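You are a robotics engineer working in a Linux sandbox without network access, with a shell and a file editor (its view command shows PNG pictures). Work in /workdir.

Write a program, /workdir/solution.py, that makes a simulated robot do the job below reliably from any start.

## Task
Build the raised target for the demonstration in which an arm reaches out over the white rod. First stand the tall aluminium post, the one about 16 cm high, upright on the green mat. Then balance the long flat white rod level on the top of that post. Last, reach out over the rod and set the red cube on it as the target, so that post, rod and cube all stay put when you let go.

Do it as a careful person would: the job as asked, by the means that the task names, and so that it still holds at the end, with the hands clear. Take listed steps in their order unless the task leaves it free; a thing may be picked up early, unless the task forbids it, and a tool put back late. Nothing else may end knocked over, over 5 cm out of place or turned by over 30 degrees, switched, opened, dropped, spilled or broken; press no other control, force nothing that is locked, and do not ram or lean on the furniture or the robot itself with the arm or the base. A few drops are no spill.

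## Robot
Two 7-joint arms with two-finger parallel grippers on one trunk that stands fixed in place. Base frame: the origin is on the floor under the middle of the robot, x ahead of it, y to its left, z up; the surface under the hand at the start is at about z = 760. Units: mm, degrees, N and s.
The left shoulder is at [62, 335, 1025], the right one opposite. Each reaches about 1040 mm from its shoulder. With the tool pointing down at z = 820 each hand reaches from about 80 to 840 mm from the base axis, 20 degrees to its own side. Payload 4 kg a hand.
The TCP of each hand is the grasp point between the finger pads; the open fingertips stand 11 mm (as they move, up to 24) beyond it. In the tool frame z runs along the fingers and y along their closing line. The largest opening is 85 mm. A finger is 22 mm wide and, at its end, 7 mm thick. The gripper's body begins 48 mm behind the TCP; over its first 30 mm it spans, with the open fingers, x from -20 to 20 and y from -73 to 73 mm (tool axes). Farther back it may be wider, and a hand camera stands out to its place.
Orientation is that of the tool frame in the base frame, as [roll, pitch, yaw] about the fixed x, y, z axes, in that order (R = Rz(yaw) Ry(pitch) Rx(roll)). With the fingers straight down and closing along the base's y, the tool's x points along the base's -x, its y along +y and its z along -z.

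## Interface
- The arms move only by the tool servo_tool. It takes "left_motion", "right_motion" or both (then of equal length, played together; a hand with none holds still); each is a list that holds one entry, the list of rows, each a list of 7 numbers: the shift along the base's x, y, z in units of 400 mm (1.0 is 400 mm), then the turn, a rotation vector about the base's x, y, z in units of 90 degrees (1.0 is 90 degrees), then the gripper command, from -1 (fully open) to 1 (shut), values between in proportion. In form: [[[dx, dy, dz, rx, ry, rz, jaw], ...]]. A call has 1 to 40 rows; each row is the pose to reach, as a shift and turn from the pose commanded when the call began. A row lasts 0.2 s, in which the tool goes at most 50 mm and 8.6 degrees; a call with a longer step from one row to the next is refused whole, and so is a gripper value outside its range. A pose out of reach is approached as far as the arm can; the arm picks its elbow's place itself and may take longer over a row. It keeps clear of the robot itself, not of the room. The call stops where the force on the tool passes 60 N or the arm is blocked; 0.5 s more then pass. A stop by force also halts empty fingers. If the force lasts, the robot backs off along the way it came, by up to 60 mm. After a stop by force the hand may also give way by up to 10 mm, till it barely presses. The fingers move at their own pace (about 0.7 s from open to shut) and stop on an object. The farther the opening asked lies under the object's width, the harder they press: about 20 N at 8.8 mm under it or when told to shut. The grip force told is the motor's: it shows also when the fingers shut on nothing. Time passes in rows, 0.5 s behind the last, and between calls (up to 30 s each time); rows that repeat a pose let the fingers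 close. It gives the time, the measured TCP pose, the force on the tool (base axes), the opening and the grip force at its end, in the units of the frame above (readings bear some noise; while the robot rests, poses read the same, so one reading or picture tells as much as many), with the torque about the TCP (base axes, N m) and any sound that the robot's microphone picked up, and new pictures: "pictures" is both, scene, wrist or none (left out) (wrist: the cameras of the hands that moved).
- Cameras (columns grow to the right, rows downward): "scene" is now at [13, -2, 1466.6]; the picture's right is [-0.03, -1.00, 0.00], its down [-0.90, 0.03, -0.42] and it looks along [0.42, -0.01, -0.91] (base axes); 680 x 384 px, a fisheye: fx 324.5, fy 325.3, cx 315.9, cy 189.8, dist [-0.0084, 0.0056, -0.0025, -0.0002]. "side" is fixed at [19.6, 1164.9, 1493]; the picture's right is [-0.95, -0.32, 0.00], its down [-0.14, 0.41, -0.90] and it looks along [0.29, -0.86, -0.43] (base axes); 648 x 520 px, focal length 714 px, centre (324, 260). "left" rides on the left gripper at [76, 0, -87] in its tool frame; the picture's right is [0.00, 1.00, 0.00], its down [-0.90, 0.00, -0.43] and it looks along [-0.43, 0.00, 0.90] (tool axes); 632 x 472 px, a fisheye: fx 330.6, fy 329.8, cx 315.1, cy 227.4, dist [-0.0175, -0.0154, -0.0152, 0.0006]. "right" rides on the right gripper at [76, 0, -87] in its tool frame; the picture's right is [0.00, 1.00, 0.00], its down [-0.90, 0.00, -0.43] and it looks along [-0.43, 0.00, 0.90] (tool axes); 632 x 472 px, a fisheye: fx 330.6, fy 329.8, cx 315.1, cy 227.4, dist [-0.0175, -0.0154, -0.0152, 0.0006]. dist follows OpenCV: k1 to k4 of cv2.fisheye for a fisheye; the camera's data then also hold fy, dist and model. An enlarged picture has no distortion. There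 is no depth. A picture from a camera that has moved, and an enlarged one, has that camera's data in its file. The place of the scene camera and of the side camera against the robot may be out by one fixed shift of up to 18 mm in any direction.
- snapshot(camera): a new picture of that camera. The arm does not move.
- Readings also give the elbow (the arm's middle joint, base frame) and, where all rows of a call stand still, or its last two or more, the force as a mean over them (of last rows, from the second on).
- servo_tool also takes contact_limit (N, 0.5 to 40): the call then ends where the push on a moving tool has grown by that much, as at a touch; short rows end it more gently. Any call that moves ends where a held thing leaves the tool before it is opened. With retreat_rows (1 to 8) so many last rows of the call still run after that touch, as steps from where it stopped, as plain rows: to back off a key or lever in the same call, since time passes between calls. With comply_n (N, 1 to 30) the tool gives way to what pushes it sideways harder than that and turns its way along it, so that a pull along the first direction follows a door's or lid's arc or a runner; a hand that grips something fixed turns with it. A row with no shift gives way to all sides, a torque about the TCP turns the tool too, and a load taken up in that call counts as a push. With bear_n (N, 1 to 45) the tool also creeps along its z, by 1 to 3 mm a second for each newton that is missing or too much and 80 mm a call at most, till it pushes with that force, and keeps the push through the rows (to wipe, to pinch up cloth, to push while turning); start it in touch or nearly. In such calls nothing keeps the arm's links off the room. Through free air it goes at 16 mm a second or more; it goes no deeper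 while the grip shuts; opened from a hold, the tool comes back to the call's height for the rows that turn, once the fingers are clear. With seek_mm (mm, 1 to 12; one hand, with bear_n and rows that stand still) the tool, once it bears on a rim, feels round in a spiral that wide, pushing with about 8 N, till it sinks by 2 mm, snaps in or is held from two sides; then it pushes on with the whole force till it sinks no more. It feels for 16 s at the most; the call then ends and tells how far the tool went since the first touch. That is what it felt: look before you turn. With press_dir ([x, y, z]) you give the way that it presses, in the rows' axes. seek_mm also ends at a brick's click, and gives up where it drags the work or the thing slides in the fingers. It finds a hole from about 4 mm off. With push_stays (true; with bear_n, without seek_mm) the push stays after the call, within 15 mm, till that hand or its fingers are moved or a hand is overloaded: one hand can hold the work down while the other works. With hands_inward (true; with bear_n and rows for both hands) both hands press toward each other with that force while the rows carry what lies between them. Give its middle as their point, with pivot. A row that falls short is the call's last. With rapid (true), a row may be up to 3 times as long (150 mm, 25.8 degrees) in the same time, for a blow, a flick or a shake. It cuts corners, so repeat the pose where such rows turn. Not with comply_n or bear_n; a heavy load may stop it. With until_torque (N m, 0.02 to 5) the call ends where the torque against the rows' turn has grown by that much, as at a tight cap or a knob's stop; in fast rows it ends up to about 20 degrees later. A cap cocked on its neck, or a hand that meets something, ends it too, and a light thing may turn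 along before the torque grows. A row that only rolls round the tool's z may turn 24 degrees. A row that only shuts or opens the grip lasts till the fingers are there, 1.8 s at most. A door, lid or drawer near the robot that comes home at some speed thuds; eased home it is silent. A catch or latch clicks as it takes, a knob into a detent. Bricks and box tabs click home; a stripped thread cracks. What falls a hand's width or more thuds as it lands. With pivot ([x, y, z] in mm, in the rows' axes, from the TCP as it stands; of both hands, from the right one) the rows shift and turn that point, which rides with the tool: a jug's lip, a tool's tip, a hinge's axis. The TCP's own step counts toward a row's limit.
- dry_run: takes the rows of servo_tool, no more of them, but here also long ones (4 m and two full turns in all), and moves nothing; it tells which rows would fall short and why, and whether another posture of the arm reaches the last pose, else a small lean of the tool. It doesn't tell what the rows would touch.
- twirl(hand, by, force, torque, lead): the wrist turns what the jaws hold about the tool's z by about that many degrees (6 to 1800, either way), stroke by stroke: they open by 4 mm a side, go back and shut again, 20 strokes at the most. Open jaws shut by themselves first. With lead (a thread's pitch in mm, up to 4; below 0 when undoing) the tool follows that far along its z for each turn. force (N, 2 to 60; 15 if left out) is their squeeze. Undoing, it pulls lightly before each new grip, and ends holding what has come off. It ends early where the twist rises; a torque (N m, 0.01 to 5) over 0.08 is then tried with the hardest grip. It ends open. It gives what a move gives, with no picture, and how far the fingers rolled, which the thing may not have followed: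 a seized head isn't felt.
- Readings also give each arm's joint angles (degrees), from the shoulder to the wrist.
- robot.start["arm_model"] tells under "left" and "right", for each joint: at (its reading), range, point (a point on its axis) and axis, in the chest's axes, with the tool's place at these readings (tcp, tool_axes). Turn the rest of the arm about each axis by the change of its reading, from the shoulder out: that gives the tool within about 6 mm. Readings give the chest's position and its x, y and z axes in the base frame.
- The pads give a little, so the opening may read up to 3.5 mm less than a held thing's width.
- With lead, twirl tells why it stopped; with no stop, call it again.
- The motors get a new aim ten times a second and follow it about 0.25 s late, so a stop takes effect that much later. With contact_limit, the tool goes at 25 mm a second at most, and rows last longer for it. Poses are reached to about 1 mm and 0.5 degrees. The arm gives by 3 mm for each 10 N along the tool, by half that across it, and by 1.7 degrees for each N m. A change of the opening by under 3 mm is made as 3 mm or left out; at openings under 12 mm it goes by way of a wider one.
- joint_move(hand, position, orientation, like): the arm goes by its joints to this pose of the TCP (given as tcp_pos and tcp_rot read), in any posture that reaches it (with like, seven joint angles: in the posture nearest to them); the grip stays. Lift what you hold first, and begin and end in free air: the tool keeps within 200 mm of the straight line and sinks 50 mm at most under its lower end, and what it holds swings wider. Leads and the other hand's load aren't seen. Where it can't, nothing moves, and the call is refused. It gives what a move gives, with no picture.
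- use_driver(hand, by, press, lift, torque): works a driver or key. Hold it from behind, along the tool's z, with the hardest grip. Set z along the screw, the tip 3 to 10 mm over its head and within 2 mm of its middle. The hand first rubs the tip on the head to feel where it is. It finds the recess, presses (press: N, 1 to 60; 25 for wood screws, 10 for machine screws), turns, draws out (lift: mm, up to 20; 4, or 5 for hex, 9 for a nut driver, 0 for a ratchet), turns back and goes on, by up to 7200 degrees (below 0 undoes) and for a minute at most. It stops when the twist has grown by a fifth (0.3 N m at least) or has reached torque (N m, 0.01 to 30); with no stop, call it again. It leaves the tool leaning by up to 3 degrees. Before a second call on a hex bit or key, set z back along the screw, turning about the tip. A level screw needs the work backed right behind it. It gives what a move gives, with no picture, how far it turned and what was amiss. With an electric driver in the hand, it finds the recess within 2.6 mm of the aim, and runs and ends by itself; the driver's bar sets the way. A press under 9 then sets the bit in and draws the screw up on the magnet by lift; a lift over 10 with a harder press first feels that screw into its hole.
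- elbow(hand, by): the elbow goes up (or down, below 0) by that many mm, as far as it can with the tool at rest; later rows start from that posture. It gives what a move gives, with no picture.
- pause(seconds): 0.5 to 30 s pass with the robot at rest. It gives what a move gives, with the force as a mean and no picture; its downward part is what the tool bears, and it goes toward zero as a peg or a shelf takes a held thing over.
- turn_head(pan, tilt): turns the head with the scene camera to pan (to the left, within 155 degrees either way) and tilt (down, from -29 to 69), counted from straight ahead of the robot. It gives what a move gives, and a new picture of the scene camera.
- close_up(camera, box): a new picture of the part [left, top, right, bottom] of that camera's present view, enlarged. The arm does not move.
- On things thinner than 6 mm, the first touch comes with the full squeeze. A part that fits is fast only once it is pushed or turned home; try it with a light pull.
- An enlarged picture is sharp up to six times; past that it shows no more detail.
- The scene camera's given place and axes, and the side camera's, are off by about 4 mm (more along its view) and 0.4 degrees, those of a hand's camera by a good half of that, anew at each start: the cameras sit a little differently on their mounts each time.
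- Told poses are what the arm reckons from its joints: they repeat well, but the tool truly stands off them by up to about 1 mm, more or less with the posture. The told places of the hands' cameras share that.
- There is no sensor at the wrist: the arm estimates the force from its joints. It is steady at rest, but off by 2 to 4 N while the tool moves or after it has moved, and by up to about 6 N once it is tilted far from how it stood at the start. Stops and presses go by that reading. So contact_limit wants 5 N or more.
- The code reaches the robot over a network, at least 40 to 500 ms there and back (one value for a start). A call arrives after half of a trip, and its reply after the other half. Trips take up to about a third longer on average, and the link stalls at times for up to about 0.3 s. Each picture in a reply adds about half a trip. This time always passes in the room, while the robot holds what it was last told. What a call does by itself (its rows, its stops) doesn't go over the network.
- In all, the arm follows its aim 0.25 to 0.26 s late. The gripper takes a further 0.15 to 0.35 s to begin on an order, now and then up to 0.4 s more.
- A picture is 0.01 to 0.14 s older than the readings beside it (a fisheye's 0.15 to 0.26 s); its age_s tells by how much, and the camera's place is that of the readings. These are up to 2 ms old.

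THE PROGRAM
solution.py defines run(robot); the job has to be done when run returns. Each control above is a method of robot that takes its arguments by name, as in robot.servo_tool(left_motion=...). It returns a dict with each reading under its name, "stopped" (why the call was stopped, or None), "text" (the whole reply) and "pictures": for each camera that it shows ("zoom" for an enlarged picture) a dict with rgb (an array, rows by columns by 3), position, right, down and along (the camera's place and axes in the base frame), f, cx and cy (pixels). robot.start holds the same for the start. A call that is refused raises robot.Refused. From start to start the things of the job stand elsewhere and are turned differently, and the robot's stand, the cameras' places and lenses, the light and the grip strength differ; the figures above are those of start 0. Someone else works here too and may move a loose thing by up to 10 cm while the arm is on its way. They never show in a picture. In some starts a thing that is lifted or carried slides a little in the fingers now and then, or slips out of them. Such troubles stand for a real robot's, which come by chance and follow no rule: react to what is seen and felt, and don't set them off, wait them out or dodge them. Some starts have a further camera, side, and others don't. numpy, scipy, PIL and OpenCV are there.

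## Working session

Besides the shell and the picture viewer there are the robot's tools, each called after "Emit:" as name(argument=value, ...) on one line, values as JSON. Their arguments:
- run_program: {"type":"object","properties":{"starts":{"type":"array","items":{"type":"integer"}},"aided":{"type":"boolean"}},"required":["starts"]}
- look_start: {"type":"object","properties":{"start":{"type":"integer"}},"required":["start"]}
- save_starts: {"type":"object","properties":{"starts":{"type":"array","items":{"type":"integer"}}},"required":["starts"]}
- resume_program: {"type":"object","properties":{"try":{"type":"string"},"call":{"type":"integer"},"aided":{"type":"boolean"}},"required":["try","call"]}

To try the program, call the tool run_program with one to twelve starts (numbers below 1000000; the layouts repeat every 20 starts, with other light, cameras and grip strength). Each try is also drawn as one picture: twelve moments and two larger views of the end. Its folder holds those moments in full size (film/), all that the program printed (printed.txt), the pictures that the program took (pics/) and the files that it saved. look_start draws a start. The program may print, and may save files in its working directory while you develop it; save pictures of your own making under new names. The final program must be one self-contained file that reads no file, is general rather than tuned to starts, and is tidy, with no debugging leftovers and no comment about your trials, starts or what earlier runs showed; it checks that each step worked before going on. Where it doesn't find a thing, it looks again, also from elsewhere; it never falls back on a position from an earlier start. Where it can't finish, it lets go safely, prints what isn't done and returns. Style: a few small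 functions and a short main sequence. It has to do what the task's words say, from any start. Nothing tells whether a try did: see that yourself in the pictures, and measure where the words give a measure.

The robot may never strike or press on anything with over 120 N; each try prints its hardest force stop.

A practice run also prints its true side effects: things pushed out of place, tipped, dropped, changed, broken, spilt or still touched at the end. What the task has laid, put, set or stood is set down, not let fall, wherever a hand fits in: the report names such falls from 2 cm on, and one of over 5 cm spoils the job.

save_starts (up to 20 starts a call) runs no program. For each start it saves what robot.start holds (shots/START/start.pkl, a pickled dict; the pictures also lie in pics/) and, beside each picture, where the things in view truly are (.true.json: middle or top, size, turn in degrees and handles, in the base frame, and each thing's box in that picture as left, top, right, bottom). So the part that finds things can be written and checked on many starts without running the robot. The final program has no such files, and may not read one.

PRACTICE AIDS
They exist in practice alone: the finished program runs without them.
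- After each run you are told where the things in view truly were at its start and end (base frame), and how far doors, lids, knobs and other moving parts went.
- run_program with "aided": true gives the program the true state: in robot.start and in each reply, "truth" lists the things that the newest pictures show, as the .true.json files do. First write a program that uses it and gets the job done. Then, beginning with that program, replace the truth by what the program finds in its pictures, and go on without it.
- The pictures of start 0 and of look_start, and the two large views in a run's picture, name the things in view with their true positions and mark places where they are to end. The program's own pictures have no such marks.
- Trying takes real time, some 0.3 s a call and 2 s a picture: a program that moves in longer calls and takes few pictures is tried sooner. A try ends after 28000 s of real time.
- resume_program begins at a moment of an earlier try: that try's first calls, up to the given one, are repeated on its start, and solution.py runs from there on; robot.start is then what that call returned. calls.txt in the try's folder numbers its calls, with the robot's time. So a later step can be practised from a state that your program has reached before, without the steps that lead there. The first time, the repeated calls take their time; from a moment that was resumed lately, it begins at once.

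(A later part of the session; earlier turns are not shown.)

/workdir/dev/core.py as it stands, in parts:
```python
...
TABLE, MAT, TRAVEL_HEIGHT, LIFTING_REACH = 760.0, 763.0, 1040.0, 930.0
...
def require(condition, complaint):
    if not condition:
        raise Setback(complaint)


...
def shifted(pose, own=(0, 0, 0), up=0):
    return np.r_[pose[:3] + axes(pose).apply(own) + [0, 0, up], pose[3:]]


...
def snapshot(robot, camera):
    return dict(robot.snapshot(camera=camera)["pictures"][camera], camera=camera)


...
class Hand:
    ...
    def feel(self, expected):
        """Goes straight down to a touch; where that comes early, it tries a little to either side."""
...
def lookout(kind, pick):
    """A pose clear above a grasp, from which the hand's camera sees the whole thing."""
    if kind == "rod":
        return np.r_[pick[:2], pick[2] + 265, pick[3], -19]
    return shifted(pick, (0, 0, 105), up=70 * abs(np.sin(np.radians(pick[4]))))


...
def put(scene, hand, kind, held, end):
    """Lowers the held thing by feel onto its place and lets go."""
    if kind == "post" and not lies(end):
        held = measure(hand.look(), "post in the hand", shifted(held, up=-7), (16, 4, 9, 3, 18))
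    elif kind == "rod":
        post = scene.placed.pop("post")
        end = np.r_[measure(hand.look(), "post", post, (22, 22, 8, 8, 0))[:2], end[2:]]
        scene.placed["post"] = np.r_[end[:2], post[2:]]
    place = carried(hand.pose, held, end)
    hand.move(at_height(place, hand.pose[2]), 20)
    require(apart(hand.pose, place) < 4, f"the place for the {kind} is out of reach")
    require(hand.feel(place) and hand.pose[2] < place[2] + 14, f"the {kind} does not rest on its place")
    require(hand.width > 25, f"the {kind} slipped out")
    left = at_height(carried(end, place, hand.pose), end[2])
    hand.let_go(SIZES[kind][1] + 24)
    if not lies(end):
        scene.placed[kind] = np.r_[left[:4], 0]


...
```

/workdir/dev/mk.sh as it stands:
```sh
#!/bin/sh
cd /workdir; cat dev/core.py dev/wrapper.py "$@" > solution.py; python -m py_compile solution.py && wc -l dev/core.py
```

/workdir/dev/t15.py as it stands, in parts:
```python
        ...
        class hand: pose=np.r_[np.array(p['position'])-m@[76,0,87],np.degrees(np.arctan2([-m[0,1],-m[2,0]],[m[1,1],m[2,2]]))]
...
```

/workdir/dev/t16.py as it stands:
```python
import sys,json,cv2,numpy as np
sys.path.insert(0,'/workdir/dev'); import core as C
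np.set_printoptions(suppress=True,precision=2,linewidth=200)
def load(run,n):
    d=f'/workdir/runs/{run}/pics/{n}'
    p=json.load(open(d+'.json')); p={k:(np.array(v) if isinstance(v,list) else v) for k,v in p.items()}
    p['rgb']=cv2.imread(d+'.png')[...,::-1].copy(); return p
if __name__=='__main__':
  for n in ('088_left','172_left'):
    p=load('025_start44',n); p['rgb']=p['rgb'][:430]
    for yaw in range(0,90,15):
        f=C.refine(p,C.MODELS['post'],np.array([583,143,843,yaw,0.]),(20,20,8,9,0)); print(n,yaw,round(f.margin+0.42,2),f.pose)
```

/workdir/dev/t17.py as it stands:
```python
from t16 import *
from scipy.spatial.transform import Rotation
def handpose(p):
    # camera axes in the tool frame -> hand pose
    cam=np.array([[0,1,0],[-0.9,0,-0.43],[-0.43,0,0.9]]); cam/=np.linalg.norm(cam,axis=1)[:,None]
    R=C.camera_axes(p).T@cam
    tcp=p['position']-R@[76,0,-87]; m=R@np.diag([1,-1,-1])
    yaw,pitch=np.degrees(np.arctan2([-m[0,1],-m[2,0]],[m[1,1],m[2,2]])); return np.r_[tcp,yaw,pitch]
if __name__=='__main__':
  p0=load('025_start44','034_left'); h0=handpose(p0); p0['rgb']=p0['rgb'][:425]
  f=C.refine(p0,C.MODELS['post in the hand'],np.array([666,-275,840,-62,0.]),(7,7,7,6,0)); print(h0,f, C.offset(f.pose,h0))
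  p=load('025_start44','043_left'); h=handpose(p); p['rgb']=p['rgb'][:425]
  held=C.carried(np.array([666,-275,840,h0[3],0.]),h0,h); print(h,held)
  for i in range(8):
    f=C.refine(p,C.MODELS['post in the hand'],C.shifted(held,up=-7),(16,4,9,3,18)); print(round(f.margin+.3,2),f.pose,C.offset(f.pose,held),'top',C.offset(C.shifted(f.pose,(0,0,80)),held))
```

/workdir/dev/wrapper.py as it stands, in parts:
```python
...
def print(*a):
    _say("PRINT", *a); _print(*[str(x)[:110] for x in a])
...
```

```bash
cd /workdir; sed -n 50,135p runs/037_start72/calls.txt | awk '{printf "%s:%s:%s ", $1,$2,substr($4,1,3)}' | fold -w 200; echo; cat runs/037_start75/calls.txt | sed -n 1,90p | awk '{printf "%s:%s:%s ", $1,$2,substr($4,1,3)}' | fold -w 200; ls dev/x*.py; cat dev/x1.py dev/x2.py | head -60
```

```text
50:127.4:ser 51:127.5:sna 52:129.9:clo 53:130.3:clo 54:130.6:clo 55:133.7:ser 56:133.8:sna 57:136.4:ser 58:136.5:sna 59:138.1:ser 60:138.9:ser 61:143.9:ser 62:144.8:ser 63:146.7:ser 64:148.1:ser 65:14
8.8:ser 66:151.6:ser 67:154.4:ser 68:155.2:ser 69:155.3:sna 70:158.2:ser 71:159.6:ser 72:160.8:ser 73:165.2:ser 74:167.2:joi 75:168.3:tur 76:168.4:sna 77:168.6:clo 78:170.8:clo 79:173.9:clo 80:174.4:c
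lo 81:177.4:clo 82:181.1:clo 83:181.7:dry 84:181.8:dry 85:181.9:dry 86:182.0:dry 87:182.1:dry 88:182.2:dry 89:182.3:dry 90:182.4:dry 91:182.4:dry 92:182.5:dry 93:182.7:dry 94:182.8:dry 95:182.9:dry 96
:183.0:dry 97:183.1:dry 98:183.2:dry 99:183.2:dry 100:183.3:dry 101:183.4:dry 102:183.5:dry 103:183.6:dry 104:183.7:dry 105:183.8:dry 106:183.8:dry 107:183.9:dry 108:184.1:dry 109:184.1:dry 110:184.2:
dry 111:184.3:dry 112:184.4:dry 113:184.5:dry 114:184.6:dry 115:184.6:dry 116:184.7:dry 117:184.8:dry 118:184.9:dry 119:185.0:dry 120:185.0:dry 121:185.1:dry 122:185.2:dry 123:186.3:tur 124:186.4:sna 
125:186.6:clo 126:188.1:clo 127:190.8:clo 128:193.4:clo 129:194.0:clo 130:194.3:clo 131:197.3:clo 132:197.9:dry 133:198.0:dry 134:198.1:dry 135:198.2:dry 
1:4.5:ser 2:8.7:ser 3:10.0:joi 4:14.4:ser 5:18.6:ser 6:19.6:joi 7:21.1:tur 8:21.3:sna 9:27.8:clo 10:37.0:clo 11:38.0:clo 12:41.6:clo 13:44.5:clo 14:45.1:clo 15:45.6:clo 16:49.2:clo 17:50.1:dry 18:55.6
:ser 19:56.6:ser 20:56.7:sna 21:60.3:clo 22:64.6:dry 23:65.8:ser 24:66.0:sna 25:69.6:clo 26:75.3:ser 27:75.4:sna 28:79.1:ser 29:79.2:sna 30:82.0:ser 31:82.8:ser 32:84.4:ser 33:88.2:ser 34:93.5:ser 35:
93.7:sna 36:95.4:ser 37:97.1:ser 38:98.6:ser 39:99.5:ser 40:101.1:ser 41:102.0:ser 42:103.6:ser 43:104.5:ser 44:106.0:ser 45:107.5:ser 46:108.9:ser 47:109.7:ser 48:114.4:ser 49:117.9:ser 50:119.6:ser 
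51:120.4:ser 52:123.1:ser 53:124.5:ser 54:126.4:ser 55:128.2:ser 56:133.4:ser 57:134.3:joi 58:135.5:tur 59:135.7:sna 60:141.2:clo 61:152.0:clo 62:153.1:clo 63:154.2:clo 64:155.2:clo 65:161.6:clo 66:16
2.8:clo 67:166.2:clo 68:169.3:clo 69:169.9:clo 70:173.7:clo 71:174.9:dry 72:180.3:ser 73:181.3:ser 74:181.5:sna 75:185.2:clo 76:190.0:dry 77:190.9:ser 78:191.0:sna 79:194.3:clo 80:198.9:ser 81:199.1:s
na 82:202.6:ser 83:202.8:sna 84:205.6:ser 85:207.1:ser 86:209.5:ser 87:213.4:ser 88:218.6:ser 89:218.7:sna 90:220.4:ser dev/x1.py
dev/x2.py

def _run(robot):
    hand = Hand(robot, "left"); hand.opening = 68
    rod = np.array([388, 213, 764, -99, 0.])
    for up, pitch in ((0, -18), (50, -20)):
        p = lookout("rod", grasp("rod", rod, 0)); p[2] += up; p[4] = pitch
        hand.move(p)
        pic = snapshot(robot, "left")
        enlarged(robot, pic, corners("rod", rod, 50))
        for s in (-227, 227):
            enlarged(robot, pic, corners("cube", shifted(rod, (s, 0, 0)), 45))

def _run(robot):
    scene = Scene(robot)
    scene.survey()
    try:
        transfer(scene, "post", 0)
    except Setback as s:
        print(s)
    robot.pause(seconds=2); robot.turn_head(pan=0, tilt=53); print(_T["post"])
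```

View /workdir/runs/037_start72/film.png

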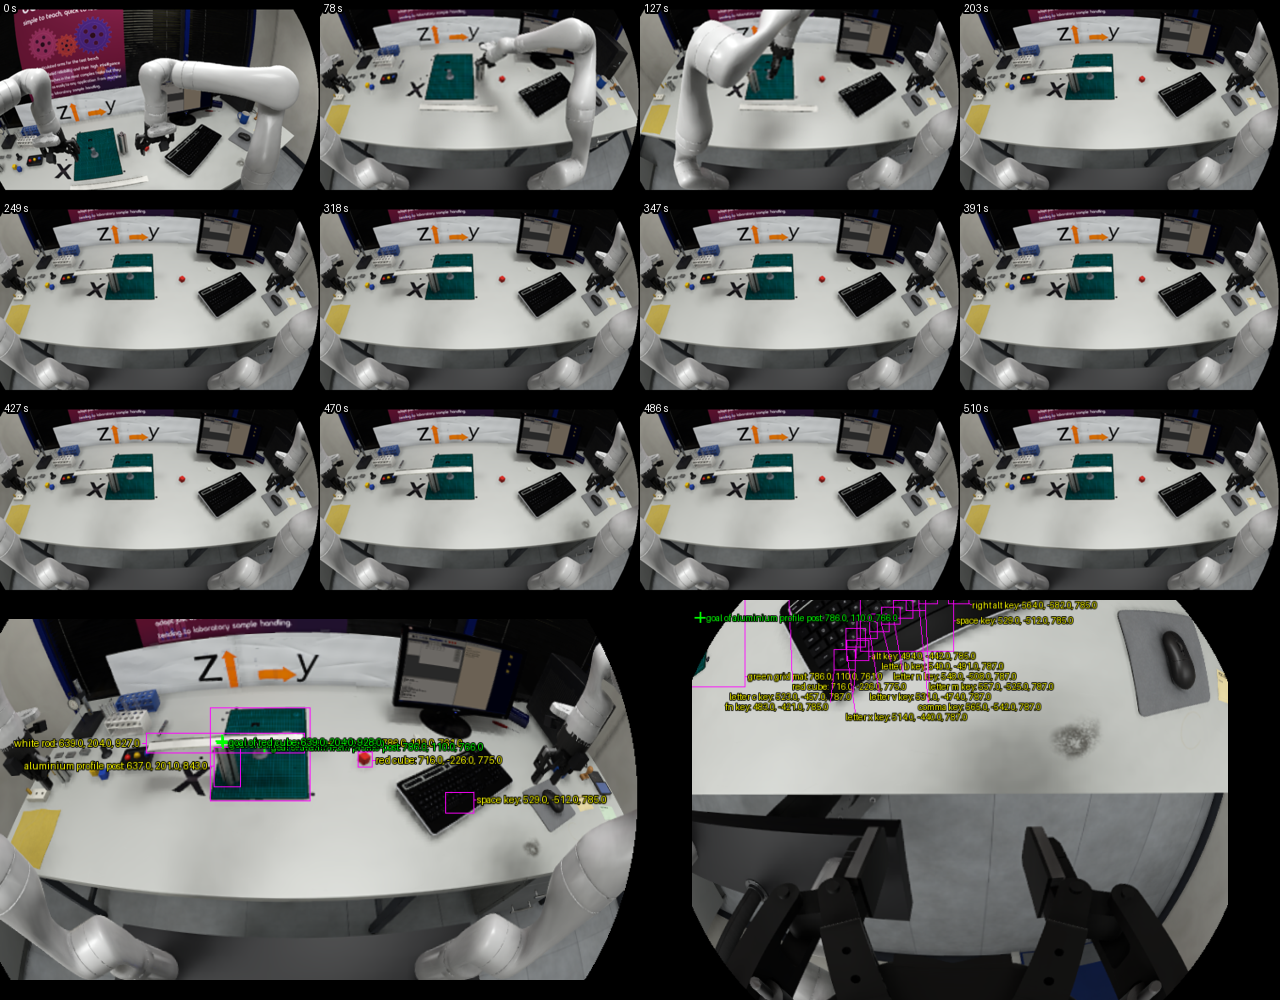

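```bash
cd /workdir/dev; ls ../runs/037_start75/pics | grep -E "(left|right).png" | tr '\n' ' '; python - <<'E'
import os,mg
run='037_start75'
fs=sorted(f[:-4] for f in os.listdir(f'/workdir/runs/{run}/pics') if f.endswith(('_left.png','_right.png')))[2:]
from t17 import *
for n in fs[:11]: print(n,handpose(load(run,n)).round(1))
mg.m(run,fs[2:5]+fs[7:10])
E
```

```text
000_left.png 000_right.png 028_left.png 033_left.png 037_left.png 039_left.png 048_left.png 095_left.png 100_left.png 104_left.png 106_left.png 113_left.png 136_left.png 141_left.png 143_left.png 155_left.png 178_left.png 182_left.png 185_left.png 187_left.png 028_left [ 778.2    3.5 1013.   -50.9  -54.9]
033_left [ 777.4  -10.8 1012.4  -50.4  -54.9]
037_left [803.2 -42.1 926.1 -50.  -55.2]
039_left [830.5 -75.3 895.2 -50.  -55.1]
048_left [602.3 254.6 976.8 -60.  -55.5]
095_left [ 775.1    6.4 1012.6  -50.5  -54.9]
100_left [ 773.    -7.  1012.7  -49.8  -55.2]
104_left [798.6 -38.6 926.2 -49.9 -54.9]
106_left [827.3 -70.8 894.9 -49.9 -55.1]
113_left [602.  254.7 977.5 -59.6 -55.1]
136_left [ 392.9  223.5 1049.1  -98.7  -19.3]
```

View /workdir/dev/a.png

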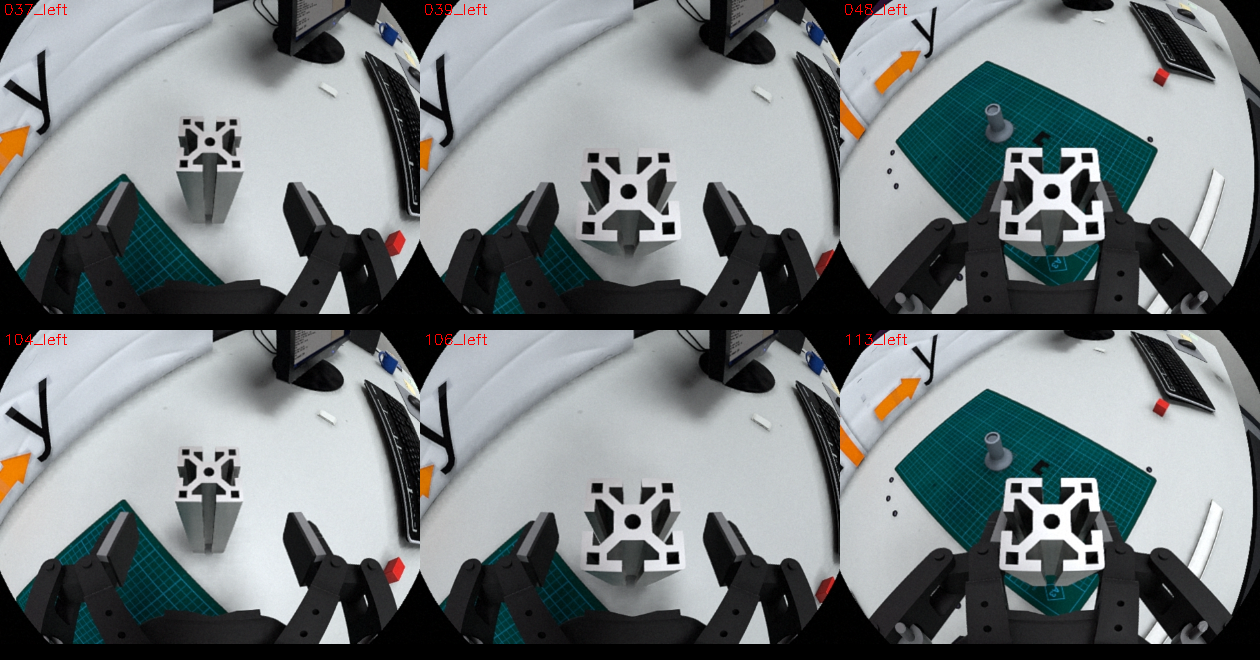

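```bash
cd /workdir; cat > solution.py <<'E'
def run(robot):
    r = robot.start
    print(r["left_tcp_pos"], r["left_tcp_rot"], r["left_gripper_width"], r["left_contact_force"], r["text"][-160:])
    r = robot.snapshot(camera="left")
    print([t for t in r["truth"] if "profile" in t["name"]])
E
```

```text
(no output)
```

Emit:
resume_program(try="037_start75", call=44, aided=true)

```text
start 75: the program ran to its end; ended at 106 s after 1 calls; force stops 0; side effects: post is still touched; picture: runs/038_start75/film.png
truly, at the start (base frame, mm): aluminium profile post middle [832.0, -75.0, 840.0], turned 40.0 degrees; green grid mat middle [747.0, 139.0, 761.0], turned 84.0 degrees; white rod middle [388.0, 213.0, 764.0], turned 81.0 degrees; aluminium post top top [832.0, -75.0, 920.0], turned 38.0 degrees; red cube middle [547.0, -194.0, 775.0], turned 169.0 degrees; esc key middle [507.0, -299.0, 793.0], slid to -0.0 (shut 0.0, open 3.0); media web key middle [535.0, -290.0, 793.0], slid to -0.0 (shut 0.0, open 1.0); grave key middle [487.0, -309.0, 791.0], slid to -0.0 (shut 0.0, open 3.0); tab key middle [472.0, -322.0, 790.0], slid to -0.0 (shut 0.0, open 3.0); media mail key middle [543.0, -307.0, 793.0], slid to -0.0 (shut 0.0, open 1.0); one key middle [496.0, -326.0, 791.0], slid to -0.0 (shut 0.0, open 3.0); caps key middle [456.0, -332.0, 788.0], slid to -0.0 (shut 0.0, open 3.0); function one key middle [524.0, -333.0, 793.0], slid to -0.0 (shut 0.0, open 3.0); letter q key middle [483.0, -343.0, 790.0], slid to -0.0 (shut 0.0, open 3.0); shift key middle [442.0, -345.0, 787.0], slid to -0.0 (shut 0.0, open 3.0); two key middle [504.0, -343.0, 791.0], slid to -0.0 (shut 0.0, open 3.0)
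truly, at the end (base frame, mm): aluminium profile post middle [600.0, 259.0, 843.0], turned 31.0 degrees; green grid mat middle [747.0, 139.0, 761.0], turned 84.0 degrees; white rod middle [388.0, 213.0, 764.0], turned 81.0 degrees; aluminium post top top [600.0, 260.0, 924.0], turned 29.0 degrees; red cube middle [547.0, -194.0, 775.0], turned 169.0 degrees; paper letter x middle [598.0, 387.0, 762.0], turned -90.0 degrees; black notched shim middle [624.0, 113.0, 764.0], turned 84.0 degrees; black notched shim middle [708.0, 104.0, 764.0], turned 84.0 degrees; grey ball stand middle [784.0, 127.0, 794.0], turned 84.0 degrees; right alt key middle [514.0, -532.0, 785.0], slid to -0.0 (shut 0.0, open 3.0); menu key middle [525.0, -553.0, 785.0], slid to -0.0 (shut 0.0, open 3.0); space key middle [479.0, -462.0, 785.0], slid to -0.0 (shut 0.0, open 3.0); right ctrl key middle [537.0, -577.0, 785.0], slid to -0.0 (shut 0.0, open 3.0); dot key middle [524.0, -509.0, 787.0], slid to -0.0 (shut 0.0, open 3.0); comma key middle [515.0, -492.0, 787.0], slid to -0.0 (shut 0.0, open 3.0); slash key middle [532.0, -526.0, 787.0], slid to -0.0 (shut 0.0, open 3.0)
truly, parts that move: esc key slides from 0 (shut) to 3 (open) mm: -0 at the start, -0 to -0 on the way, -0 at the end; media web key slides from 0 (shut) to 1 (open) mm: -0 at the start, -0 to -0 on the way, -0 at the end; grave key slides from 0 (shut) to 3 (open) mm: -0 at the start, -0 to -0 on the way, -0 at the end; tab key slides from 0 (shut) to 3 (open) mm: -0 at the start, -0 to -0 on the way, -0 at the end; media mail key slides from 0 (shut) to 1 (open) mm: -0 at the start, -0 to -0 on the way, -0 at the end; one key slides from 0 (shut) to 3 (open) mm: -0 at the start, -0 to -0 on the way, -0 at the end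; caps key slides from 0 (shut) to 3 (open) mm: -0 at the start, -0 to -0 on the way, -0 at the end; function one key slides from 0 (shut) to 3 (open) mm: -0 at the start, -0 to -0 on the way, -0 at the end
[601.7, 256.0, 913.7] [-179.8, -55.4, -59.6] 39.9 [-3.9, 0.4, 0.9] stopped in row 5 (left hand): the force on the tool changed by as much as was asked; the commanded pose now lies on the row's line, as far along as the tool got
[{'name': 'aluminium profile post', 'centre': [600.0, 259.0, 843.0], 'size': [40.0, 40.0, 160.0], 'yaw': 31.0, 'tilt': 1, 'foot_top_z': [763.0, 924.0]}]
```

```bash
cd /workdir/dev; python - <<'E'
s=open('core.py').read()
def rep(a,b):
    global s
    assert s.count(a)==1,a
    s=s.replace(a,b)
rep('''    """A pose clear above a grasp, from which the hand's camera sees the whole thing."""
    if kind == "rod":
        return np.r_[pick[:2], pick[2] + 265, pick[3], -19]
''','''    """A pose clear above a grasp that shows the whole thing; over a raised rod it keeps nearer the robot."""
    if kind == "rod":
        nearer = 0.8 * (pick[2] - TABLE - 24) * np.sin(np.radians(pick[3]))
        return np.r_[shifted(pick, (0, nearer, 0), up=265)[:4], -19]
''')
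rep('''    require(hand.feel(place) and hand.pose[2] < place[2] + 14, f"the {kind} does not rest on its place")
''','''    slide = 22 if kind == "post" else 14
    require(hand.feel(place) and hand.pose[2] < place[2] + slide, f"the {kind} does not rest on its place")
''')
open('core.py','w').write(s)
E
awk 'length>110' core.py
cat > x3.py <<'E'

_Scene = Scene
def Scene(robot):
    s = _Scene(robot); s.placed["post"] = np.array([637, 201, 843, -44, 0.]); return s
E
./mk.sh dev/x3.py
```

```text
757 dev/core.py
```

Emit:
resume_program(try="037_start72", call=74, aided=true)

```text
start 72: the program ran to its end; ended at 278 s after 72 calls; force stops 0; side effects: none; picture: runs/039_start72/film.png
truly, at the start (base frame, mm): aluminium profile post middle [733.0, -80.0, 840.0], turned -58.0 degrees; green grid mat middle [786.0, 110.0, 761.0], turned -90.0 degrees; white rod middle [502.0, 57.0, 764.0], turned -92.0 degrees; aluminium post top top [733.0, -80.0, 920.0], turned -60.0 degrees; red cube middle [716.0, -226.0, 775.0], turned -56.0 degrees; grave key middle [537.0, -359.0, 791.0], slid to -0.0 (shut 0.0, open 3.0); esc key middle [557.0, -349.0, 793.0], slid to -0.0 (shut 0.0, open 3.0); tab key middle [522.0, -372.0, 790.0], slid to -0.0 (shut 0.0, open 3.0); caps key middle [506.0, -382.0, 788.0], slid to -0.0 (shut 0.0, open 3.0); media web key middle [585.0, -340.0, 793.0], slid to -0.0 (shut 0.0, open 1.0); ctrl key middle [471.0, -397.0, 785.0], slid to -0.0 (shut 0.0, open 3.0); one key middle [546.0, -376.0, 791.0], slid to -0.0 (shut 0.0, open 3.0); shift key middle [492.0, -395.0, 787.0], slid to -0.0 (shut 0.0, open 3.0); letter q key middle [533.0, -393.0, 790.0], slid to -0.0 (shut 0.0, open 3.0); media mail key middle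 [593.0, -357.0, 793.0], slid to -0.0 (shut 0.0, open 1.0); letter a key middle [518.0, -406.0, 788.0], slid to -0.0 (shut 0.0, open 3.0)
truly, at the end (base frame, mm): aluminium profile post middle [637.0, 201.0, 843.0], turned -44.0 degrees; green grid mat middle [786.0, 110.0, 761.0], turned -90.0 degrees; white rod middle [637.0, 200.0, 927.0], turned -89.0 degrees; aluminium post top top [637.0, 201.0, 923.0], turned -46.0 degrees; red cube middle [638.0, 201.0, 940.0], turned -89.0 degrees; space key middle [529.0, -512.0, 785.0], slid to -0.0 (shut 0.0, open 3.0); alt key middle [494.0, -442.0, 785.0], slid to -0.0 (shut 0.0, open 3.0); letter b key middle [540.0, -491.0, 787.0], slid to -0.0 (shut 0.0, open 3.0); letter n key middle [548.0, -508.0, 787.0], slid to -0.0 (shut 0.0, open 3.0); letter v key middle [531.0, -474.0, 787.0], slid to -0.0 (shut 0.0, open 3.0); letter m key middle [557.0, -525.0, 787.0], slid to -0.0 (shut 0.0, open 3.0); right alt key middle [564.0, -582.0, 785.0], slid to -0.0 (shut 0.0, open 3.0); letter c key middle [523.0, -457.0, 787.0], slid to -0.0 (shut 0.0, open 3.0); comma key middle [565.0, -542.0, 787.0], slid to -0.0 (shut 0.0, open 3.0); fn key middle [483.0, -421.0, 785.0], slid to -0.0 (shut 0.0, open 3.0); letter x key middle [514.0, -440.0, 787.0], slid to -0.0 (shut 0.0, open 3.0)
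truly, parts that move: grave key slides from 0 (shut) to 3 (open) mm: -0 at the start, -0 to -0 on the way, -0 at the end; esc key slides from 0 (shut) to 3 (open) mm: -0 at the start, -0 to -0 on the way, -0 at the end; tab key slides from 0 (shut) to 3 (open) mm: -0 at the start, -0 to -0 on the way, -0 at the end; caps key slides from 0 (shut) to 3 (open) mm: -0 at the start, -0 to -0 on the way, -0 at the end; media web key slides from 0 (shut) to 1 (open) mm: -0 at the start, -0 to -0 on the way, -0 at the end; ctrl key slides from 0 (shut) to 3 (open) mm: -0 at the start, -0 to -0 on the way, -0 at the end; one key slides from 0 (shut) to 3 (open) mm: -0 at the start, -0 to -0 on the way, -0 at the end; shift key slides from 0 (shut) to 3 (open) mm: -0 at the start, -0 to -0 on the way, -0 at the end
Post, rod and cube are in place.
```

```bash
cd /workdir; grep -v "fit survey" runs/039_start72/log.txt | cut -c1-190 | head -60
```

```text
   TRUTH post [637. 201. 843. -44.   0.]
   TRUTH rod [639. 204. 927. -89.   0.]
   TRUTH cube [ 716. -226.  775.  -56.    0.]
PLAN rod left 0 0 [641.2 208.1 927.  -88.8  -0. ] [637. 201. 927. -89.   0.]
#12 178.1 approach servo_tool left [ 379.7  580.2 1212.4] [-180.    0.    0.] w 67.6 F [-0.  0.  2.] e 1432 q [-38  14   0  59   0 106  38]  
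#13 182.4 approach servo_tool left [ 510.7  205.3 1211.6] [-180.  -19.  -89.] w 67.6 F [-1.  0.  1.] e 1416 q [-11  22 -25  54 -10 101  74]  
   fit approach pic9 rod 0.44 [636.  204.3 929.1 -87.4   0. ] err [-0.3 -3.   2.1  1.6]
   fit approach pic9 rod 0.24 [520.7 253.8 922.9 178.    0. ] err [ -51.8 -117.4   -4.1   87. ]
   fit approach pic9 rod 0.17 [722.  285.9 923.1 -95.5   0. ] err [-80.4  84.4  -3.9  -6.5]
   fit approach pic10 rod 0.55 [633.3 204.6 928.1 -87.9   0. ] err [-0.7 -5.7  1.1  1.1]
   fit approach pic11 rod's end 0.90 [633.7 204.6 927.  -87.9   0. ] err [-0.7 -5.3  0.   1.1]
   fit approach pic12 rod's end 0.68 [633.6 205.3 927.   92.1   0. ] err [-1.4 -5.3  0.   1.1]
CENTRED before [-0.8 -5.3  0. ] after [-1.  -5.3  0. ]
#18 188.2 take servo_tool left [ 634.4  205.  1002. ] [180.  -0. -88.] w 67.6 F [-3. -1.  3.] e 1337 q [  5  42 -17  54  11  85  70]  
   fit take pic13 rod's middle 0.43 [643.7 205.3 921.1 -89.5   0. ] err [-1.2  4.7 -5.9 -0.5]
#20 191.0 take servo_tool left [643.8 205.4 957.3] [-180.    0.  -89.] w 67.6 F [-3. -2.  3.] e 1326 q [  5  44 -17  58  12  79  70] lim 
   fit take pic14 rod's middle 0.46 [641.9 205.3 929.2 -89.3   0. ] err [-1.2  2.9  2.2 -0.3]
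#22 192.6 take servo_tool left [643.7 205.  957.5] [-180.    0.  -90.] w 55.6 F [-2. -1.  2.] e 1326 q [  5  44 -17  58  12  79  70]  
#23 193.4 take servo_tool left [643.7 205.3 960. ] [180.  -0. -89.] w 55.6 F [-1. -0. -2.] e 1325 q [  4  45 -17  57  12  80  70]  
#24 197.7 take servo_tool left [643.2 204.8 943.4] [-180.   -0.  -90.] w 55.9 F [-3.  0.  4.] e 1324 q [  4  45 -17  60  12  77  70] lim stopped in row 19 (left hand): the force on the tool 
#25 198.5 take servo_tool left [643.  204.8 947.2] [-180.   -0.  -90.] w 55.6 F [-0.  1.  1.] e 1325 q [  4  45 -17  60  12  77  70]  
   TRUTH rod [643. 204. 927. -89.   0.]
#26 199.9 take servo_tool left [643.  205.1 947.8] [180.  -0. -90.] w 40.0 F [-1. -0.  4.] e 1323 q [  4  45 -17  59  12  78  70]  
   TRUTH rod [644. 204. 979. -89.   0.]
#27 201.3  servo_tool left [643.2 204.8 999.5] [-180.   -0.  -90.] w 40.0 F [-2.  0. -2.] e 1332 q [  5  43 -17  52  12  85  71]  
#28 202.1  servo_tool left [643.4 206.  999.6] [-180.   -0.  -90.] w 40.0 F [-2.  1. -2.] e 1332 q [  5  43 -17  52  12  85  71]  
   TRUTH rod [643. 204. 972. -89.   0.]
#29 202.8  servo_tool left [642.8 204.5 992.5] [180.  -0. -90.] w 40.0 F [0. 1. 2.] e 1330 q [  5  44 -17  53  12  85  71]  
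   TRUTH rod [552. 199. 972. -89.   1.]
#30 204.8  servo_tool left [551.6 200.2 992.6] [-180.   -0.  -89.] w 40.0 F [ 0. -0. -0.] e 1387 q [  3  31 -19  77  10  74  67]  
#31 205.7  servo_tool left [552.4 199.  993. ] [180.  -0. -89.] w 40.0 F [-1.  0.  0.] e 1385 q [  4  31 -19  76  10  75  67]  
   fit put pic15 post 0.74 [637.2 201.8 843.7 -44.4   0. ] err [ 0.2  0.8  0.7 -0.4]
   TRUTH rod [638. 201. 973. -89.   0.]
#33 208.5 put servo_tool left [637.6 201.9 993.4] [-180.   -0.  -89.] w 40.0 F [-3. -0.  1.] e 1335 q [  5  43 -17  55  12  84  70]  
   TRUTH rod [638. 200. 945. -88.   0.]
#34 209.7 put servo_tool left [637.1 200.9 965.2] [-180.   -0.  -89.] w 40.0 F [-2.  1.  1.] e 1332 q [  5  43 -17  59  12  79  69]  
   TRUTH rod [638. 200. 927. -89.   0.]
#35 214.5 put servo_tool left [637.  201.2 947.8] [180.  -0. -89.] w 40.0 F [-3. -2.  2.] e 1327 q [  5  44 -17  60  12  77  69] lim stopped in row 21 (left hand): the force on the tool chan
#36 215.9 put servo_tool left [637.  201.2 947.8] [180.  -0. -89.] w 64.0 F [-2. -2.  1.] e 1327 q [  5  44 -17  60  12  77  69]  
#37 217.8 put servo_tool left [ 636.5  201.1 1027.4] [-180.   -0.  -89.] w 64.0 F [ 1.  1. -0.] e 1339 q [  6  42 -17  50  12  89  70]  
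#38 218.8 survey>park servo_tool left [ 637.   202.  1079.9] [180.  -0. -89.] w 64.0 F [-1.  0.  1.] e 1333 q [  7  43 -17  38  12 100  72]  
#39 223.0 survey>park servo_tool left [ 379.6  580.2 1079.9] [-180.    0.    0.] w 64.0 F [-1. -0.  2.] e 1435 q [-32  13   7  86  -1  82  40]  
#40 224.1 survey>park joint_move left [ 379.9  580.  1080. ] [-180.    0.    0.] w 64.0 F [-0.  1.  0.] e 1435 q [-36  13   2  85   0  82  38]  
PLAN cube left 30 6 [ 724.4 -221.8  775.   -54.7    0. ] [637.  201.4 940.  -89.1   0. ]
#49 237.3 approach servo_tool left [ 679.4 -158.1 1039.5] [180. -30. -55.] w 68.0 F [-1.  0.  3.] e 1281 q [ 27  53 -25  35  12  65  15]  
#50 238.7 approach servo_tool left [ 691.1 -174.9  923.3] [180. -30. -55.] w 68.0 F [-0. -1.  2.] e 1244 q [ 27  59 -23  44  13  51  15]  
   fit approach pic22 cube 0.78 [ 714.7 -227.   773.9 -145.2    0. ] err [-1.3 -1.  -1.1  0.8]
   fit approach pic23 cube 0.76 [ 713.9 -226.4  776.4 -145.1    0. ] err [-2.1 -0.4  1.4  0.9]
#53 242.3 take servo_tool left [ 694.8 -199.6  845.4] [-180.  -30.  -55.] w 68.0 F [-1. -0.  1.] e 1196 q [ 29  66 -23  42  16  45  13]  
   fit take pic24 cube 0.82 [ 714.2 -226.1  778.8  -55.     0. ] err [-1.8 -0.1  3.8  1. ]
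#55 245.6 take servo_tool left [ 711.  -220.6  796.8] [-180.  -30.  -55.] w 68.0 F [-2.  0.  2.] e 1141 q [ 32  74 -23  33  15  46  15] lim 
   fit take pic25 cube 0.84 [ 713.5 -227.1  775.6  -55.3    0. ] err [-2.5 -1.1  0.6  0.7]
#57 247.4 take servo_tool left [ 711.  -220.7  797.3] [-180.  -30.  -55.] w 30.0 F [-1.  1.  2.] e 1141 q [ 32  74 -23  33  15  46  15]  
   TRUTH cube [ 705. -210.  822.  -55.    0.]
#58 248.8  servo_tool left [ 699.9 -204.1  844.6] [180. -30. -55.] w 30.0 F [-0. -1. -1.] e 1187 q [ 30  68 -24  40  15  46  14]  
   TRUTH cube [ 704. -211.  984.  -55.    0.]
#59 251.8  servo_tool left [ 699.2 -205.3 1006.1] [180. -30. -55.] w 30.0 F [ 0. -1.  0.] e 1202 q [ 34  65 -23  13  13  74  16]  
   TRUTH cube [642. 203. 986. -55.   0.]
#60 258.1  servo_tool left [ 637.4  208.6 1008. ] [-180.  -30.  -56.] w 30.0 F [-2. -2.  1.] e 1374 q [-26  34 -42  84   0  48  49]  
   TRUTH cube [637. 200. 982. -89.   2.]
```

```bash
cd /workdir/dev; ls ../runs/039_start72/pics | grep png | head -24 | tr '\n' ' '; python - <<'E'
import os,mg
run='039_start72'
fs=sorted(f[:-4] for f in os.listdir(f'/workdir/runs/{run}/pics') if f.endswith('.png'))
i=[k for k,f in enumerate(fs) if f.endswith('left') and not f.startswith('000')][0]
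mg.m(run,fs[i:i+6])
E
```

```text
097_scene.png 098_scene.png 099_zoom.png 100_zoom.png 101_zoom.png 102_zoom.png 103_zoom.png 104_zoom.png 105_zoom.png 106_zoom.png 111_left.png 112_zoom.png 113_zoom.png 114_zoom.png 117_left.png 119_left.png 131_left.png 142_scene.png 143_scene.png 144_zoom.png 145_zoom.png 146_zoom.png 147_zoom.png 148_zoom.png 
```

View /workdir/dev/a.png

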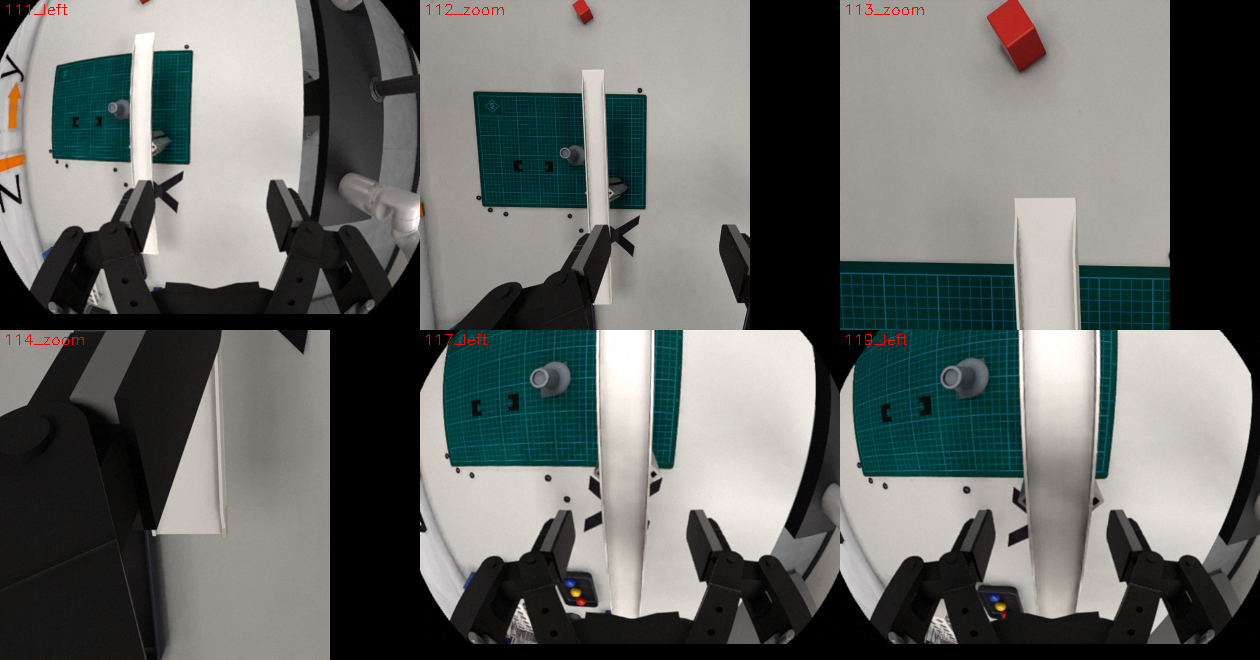

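```bash
cd /workdir/dev; python - <<'E'
s=open('core.py').read()
def rep(a,b):
    global s
    assert s.count(a)==1,a
    s=s.replace(a,b)
rep('''        nearer = 0.8 * (pick[2] - TABLE - 24) * np.sin(np.radians(pick[3]))
        return np.r_[shifted(pick, (0, nearer, 0), up=265)[:4], -19]
''','''        raised = pick[2] - TABLE - 24
        nearer = 0.45 * raised * np.sin(np.radians(pick[3]))
        return np.r_[shifted(pick, (0, nearer, 0), up=265 - 0.2 * raised)[:4], -19]
''')
open('core.py','w').write(s)
E
./mk.sh dev/x3.py
```

```text
758 dev/core.py
```

Emit:
resume_program(try="037_start72", call=74, aided=true)

```text
start 72: the program ran to its end; ended at 281 s after 73 calls; force stops 0; side effects: none; picture: runs/040_start72/film.png
truly, at the start (base frame, mm): aluminium profile post middle [733.0, -80.0, 840.0], turned -58.0 degrees; green grid mat middle [786.0, 110.0, 761.0], turned -90.0 degrees; white rod middle [502.0, 57.0, 764.0], turned -92.0 degrees; aluminium post top top [733.0, -80.0, 920.0], turned -60.0 degrees; red cube middle [716.0, -226.0, 775.0], turned -56.0 degrees; grave key middle [537.0, -359.0, 791.0], slid to -0.0 (shut 0.0, open 3.0); esc key middle [557.0, -349.0, 793.0], slid to -0.0 (shut 0.0, open 3.0); tab key middle [522.0, -372.0, 790.0], slid to -0.0 (shut 0.0, open 3.0); caps key middle [506.0, -382.0, 788.0], slid to -0.0 (shut 0.0, open 3.0); media web key middle [585.0, -340.0, 793.0], slid to -0.0 (shut 0.0, open 1.0); ctrl key middle [471.0, -397.0, 785.0], slid to -0.0 (shut 0.0, open 3.0); one key middle [546.0, -376.0, 791.0], slid to -0.0 (shut 0.0, open 3.0); shift key middle [492.0, -395.0, 787.0], slid to -0.0 (shut 0.0, open 3.0); letter q key middle [533.0, -393.0, 790.0], slid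 to -0.0 (shut 0.0, open 3.0); media mail key middle [593.0, -357.0, 793.0], slid to -0.0 (shut 0.0, open 1.0); letter a key middle [518.0, -406.0, 788.0], slid to -0.0 (shut 0.0, open 3.0)
truly, at the end (base frame, mm): aluminium profile post middle [637.0, 201.0, 843.0], turned -44.0 degrees; green grid mat middle [786.0, 110.0, 761.0], turned -90.0 degrees; white rod middle [637.0, 200.0, 927.0], turned -89.0 degrees; aluminium post top top [637.0, 201.0, 923.0], turned -46.0 degrees; red cube middle [636.0, 201.0, 940.0], turned -88.0 degrees; space key middle [529.0, -512.0, 785.0], slid to -0.0 (shut 0.0, open 3.0); alt key middle [494.0, -442.0, 785.0], slid to -0.0 (shut 0.0, open 3.0); letter b key middle [540.0, -491.0, 787.0], slid to -0.0 (shut 0.0, open 3.0); letter n key middle [548.0, -508.0, 787.0], slid to -0.0 (shut 0.0, open 3.0); letter v key middle [531.0, -474.0, 787.0], slid to -0.0 (shut 0.0, open 3.0); letter m key middle [557.0, -525.0, 787.0], slid to -0.0 (shut 0.0, open 3.0); right alt key middle [564.0, -582.0, 785.0], slid to -0.0 (shut 0.0, open 3.0); letter c key middle [523.0, -457.0, 787.0], slid to -0.0 (shut 0.0, open 3.0); comma key middle [565.0, -542.0, 787.0], slid to -0.0 (shut 0.0, open 3.0); fn key middle [483.0, -421.0, 785.0], slid to -0.0 (shut 0.0, open 3.0); letter x key middle [514.0, -440.0, 787.0], slid to -0.0 (shut 0.0, open 3.0)
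truly, parts that move: grave key slides from 0 (shut) to 3 (open) mm: -0 at the start, -0 to -0 on the way, -0 at the end; esc key slides from 0 (shut) to 3 (open) mm: -0 at the start, -0 to -0 on the way, -0 at the end; tab key slides from 0 (shut) to 3 (open) mm: -0 at the start, -0 to -0 on the way, -0 at the end; caps key slides from 0 (shut) to 3 (open) mm: -0 at the start, -0 to -0 on the way, -0 at the end; media web key slides from 0 (shut) to 1 (open) mm: -0 at the start, -0 to -0 on the way, -0 at the end; ctrl key slides from 0 (shut) to 3 (open) mm: -0 at the start, -0 to -0 on the way, -0 at the end; one key slides from 0 (shut) to 3 (open) mm: -0 at the start, -0 to -0 on the way, -0 at the end; shift key slides from 0 (shut) to 3 (open) mm: -0 at the start, -0 to -0 on the way, -0 at the end
Post, rod and cube are in place.
```

```bash
cd /workdir; grep -E "fit (approach|take|put)|PLAN|CENTRED|PRINT|dry" runs/040_start72/log.txt | cut -c1-190 | head -40; grep "fit survey" runs/040_start72/log.txt | head -20 | cut -c1-150
```

```text
PLAN rod left 0 0 [641.3 208.1 927.  -88.7  -0. ] [637. 201. 927. -89.   0.]
   fit approach pic9 rod 0.61 [637.2 203.2 927.3 -87.8   0. ] err [ 0.7 -1.9  0.3  1.2]
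   fit approach pic10 rod 0.62 [636.1 204.4 928.3 -87.4   0. ] err [-0.5 -2.9  1.3  1.6]
   fit approach pic11 rod's end 0.86 [636.4 204.3 927.  -87.4   0. ] err [-0.4 -2.6  0.   1.6]
   fit approach pic12 rod's end 0.68 [636.3 205.2 927.   92.6  -0. ] err [-1.2 -2.6  0.   1.6]
CENTRED before [-0.6 -2.6  0. ] after [-0.8 -2.6  0. ]
   fit take pic13 rod's middle 0.43 [644.5 205.1 926.8 -89.5   0. ] err [-1.   5.5 -0.2 -0.5]
   fit take pic14 rod's middle 0.49 [639.8 205.1 921.  -89.1   0. ] err [-1.1  0.8 -6.  -0.1]
   fit put pic15 post 0.74 [636.8 201.5 844.3 -44.3   0. ] err [-0.2  0.5  1.3 -0.3]
PLAN cube left 30 6 [ 724.4 -221.8  775.   -54.7    0. ] [636.6 201.3 940.  -88.6   0. ]
   fit approach pic23 cube 0.75 [ 714.2 -226.5  774.4 -145.2    0. ] err [-1.8 -0.5 -0.6  0.8]
   fit approach pic24 cube 0.76 [ 713.6 -226.6  775.9 -145.1    0. ] err [-2.4 -0.6  0.9  0.9]
   fit take pic25 cube 0.83 [ 713.5 -226.8  777.9  -55.1    0. ] err [-2.5 -0.8  2.9  0.9]
   fit take pic26 cube 0.84 [ 714.4 -226.3  776.9  -55.5    0. ] err [-1.6 -0.3  1.9  0.5]
PRINT Post, rod and cube are in place.
   fit survey>confirm pic1 post's foot 0.75 [644.  206.5 842.  -44.7   0. ] err [ 7.   5.5 -1.  -0.7]
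   fit survey pic0 rod 0.68 [643.4 209.9 927.6  91.9   0. ] err [-5.8  4.5  0.6  0.9]
   fit survey pic2 rod 0.76 [644.5 209.1 924.1  91.3   0. ] err [-5.1  5.5 -2.9  0.3]
   fit survey pic0 rod 0.63 [810.4 328.6 776.2 -87.8   0. ] err [-121.6  173.6 -150.8    1.2]
   fit survey pic0 rod 0.42 [817.1 164.6 773.4  90.9   0. ] err [  42.5  177.3 -153.6   -0.1]
   fit survey pic0 rod 0.32 [679.7 451.4 773.3 -78.7   0. ] err [-246.7   45.  -153.7   10.3]
   fit survey pic0 rod 0.39 [ 600.8 -491.3  761.9  -63.2    0. ] err [ 694.6  -50.3 -165.1   25.8]
   fit survey pic3 rod 0.69 [806.  324.1 777.3 -87.9   0. ] err [-117.1  169.1 -149.7    1.1]
   fit survey pic0 rod 0.62 [681.5 350.3 890.5  54.6  28. ] err [-145.5   45.1  -36.5  -36.4]
   fit survey pic0 rod 0.66 [740.2 356.5 838.3  70.7  17.9] err [-150.7  103.9  -88.7  -20.3]
   fit survey pic0 rod 0.67 [718.3 352.7 857.9  67.7  20. ] err [-147.3   81.9  -69.1  -23.3]
   fit survey pic0 rod 0.63 [783.5 300.4 800.8 -83.7   3.8] err [ -93.9  146.1 -126.2    5.3]
   fit survey pic4 rod 0.73 [716.2 345.5 857.3  68.8  19.4] err [-140.1   79.7  -69.7  -22.2]
   fit survey pic5 rod 0.72 [730.9 346.9 843.9  70.9  17.9] err [-141.3   94.4  -83.1  -20.1]
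   fit survey pic6 rod 0.68 [782.7 300.8 798.4 -85.    2.6] err [ -94.3  145.4 -128.6    4. ]
   fit survey pic7 rod 0.67 [673.5 340.  895.3  55.9  27.8] err [-135.3   36.9  -31.7  -35.1]
   fit survey pic0 cube 0.77 [ 737.7 -223.3  765.1 -143.2    0. ] err [21.7  2.7 -9.9  2.8]
   fit survey pic0 cube 0.62 [ 713.7 -214.9  785.    45.     0. ] err [-2.3 11.1 10.  11. ]
   fit survey pic0 cube 0.52 [ 744.7 -227.2  765.   135.2    0. ] err [ 28.7  -1.2 -10.   11.2]
   fit survey pic8 cube 0.82 [ 734.5 -225.   764.7 -144.7    0. ] err [ 18.5   1.  -10.3   1.3]
```

```bash
cd /workdir; cp dev/core.py solution.py; cp dev/core.py dev/core_v7.py; python -m py_compile solution.py
```

```text
(no output)
```

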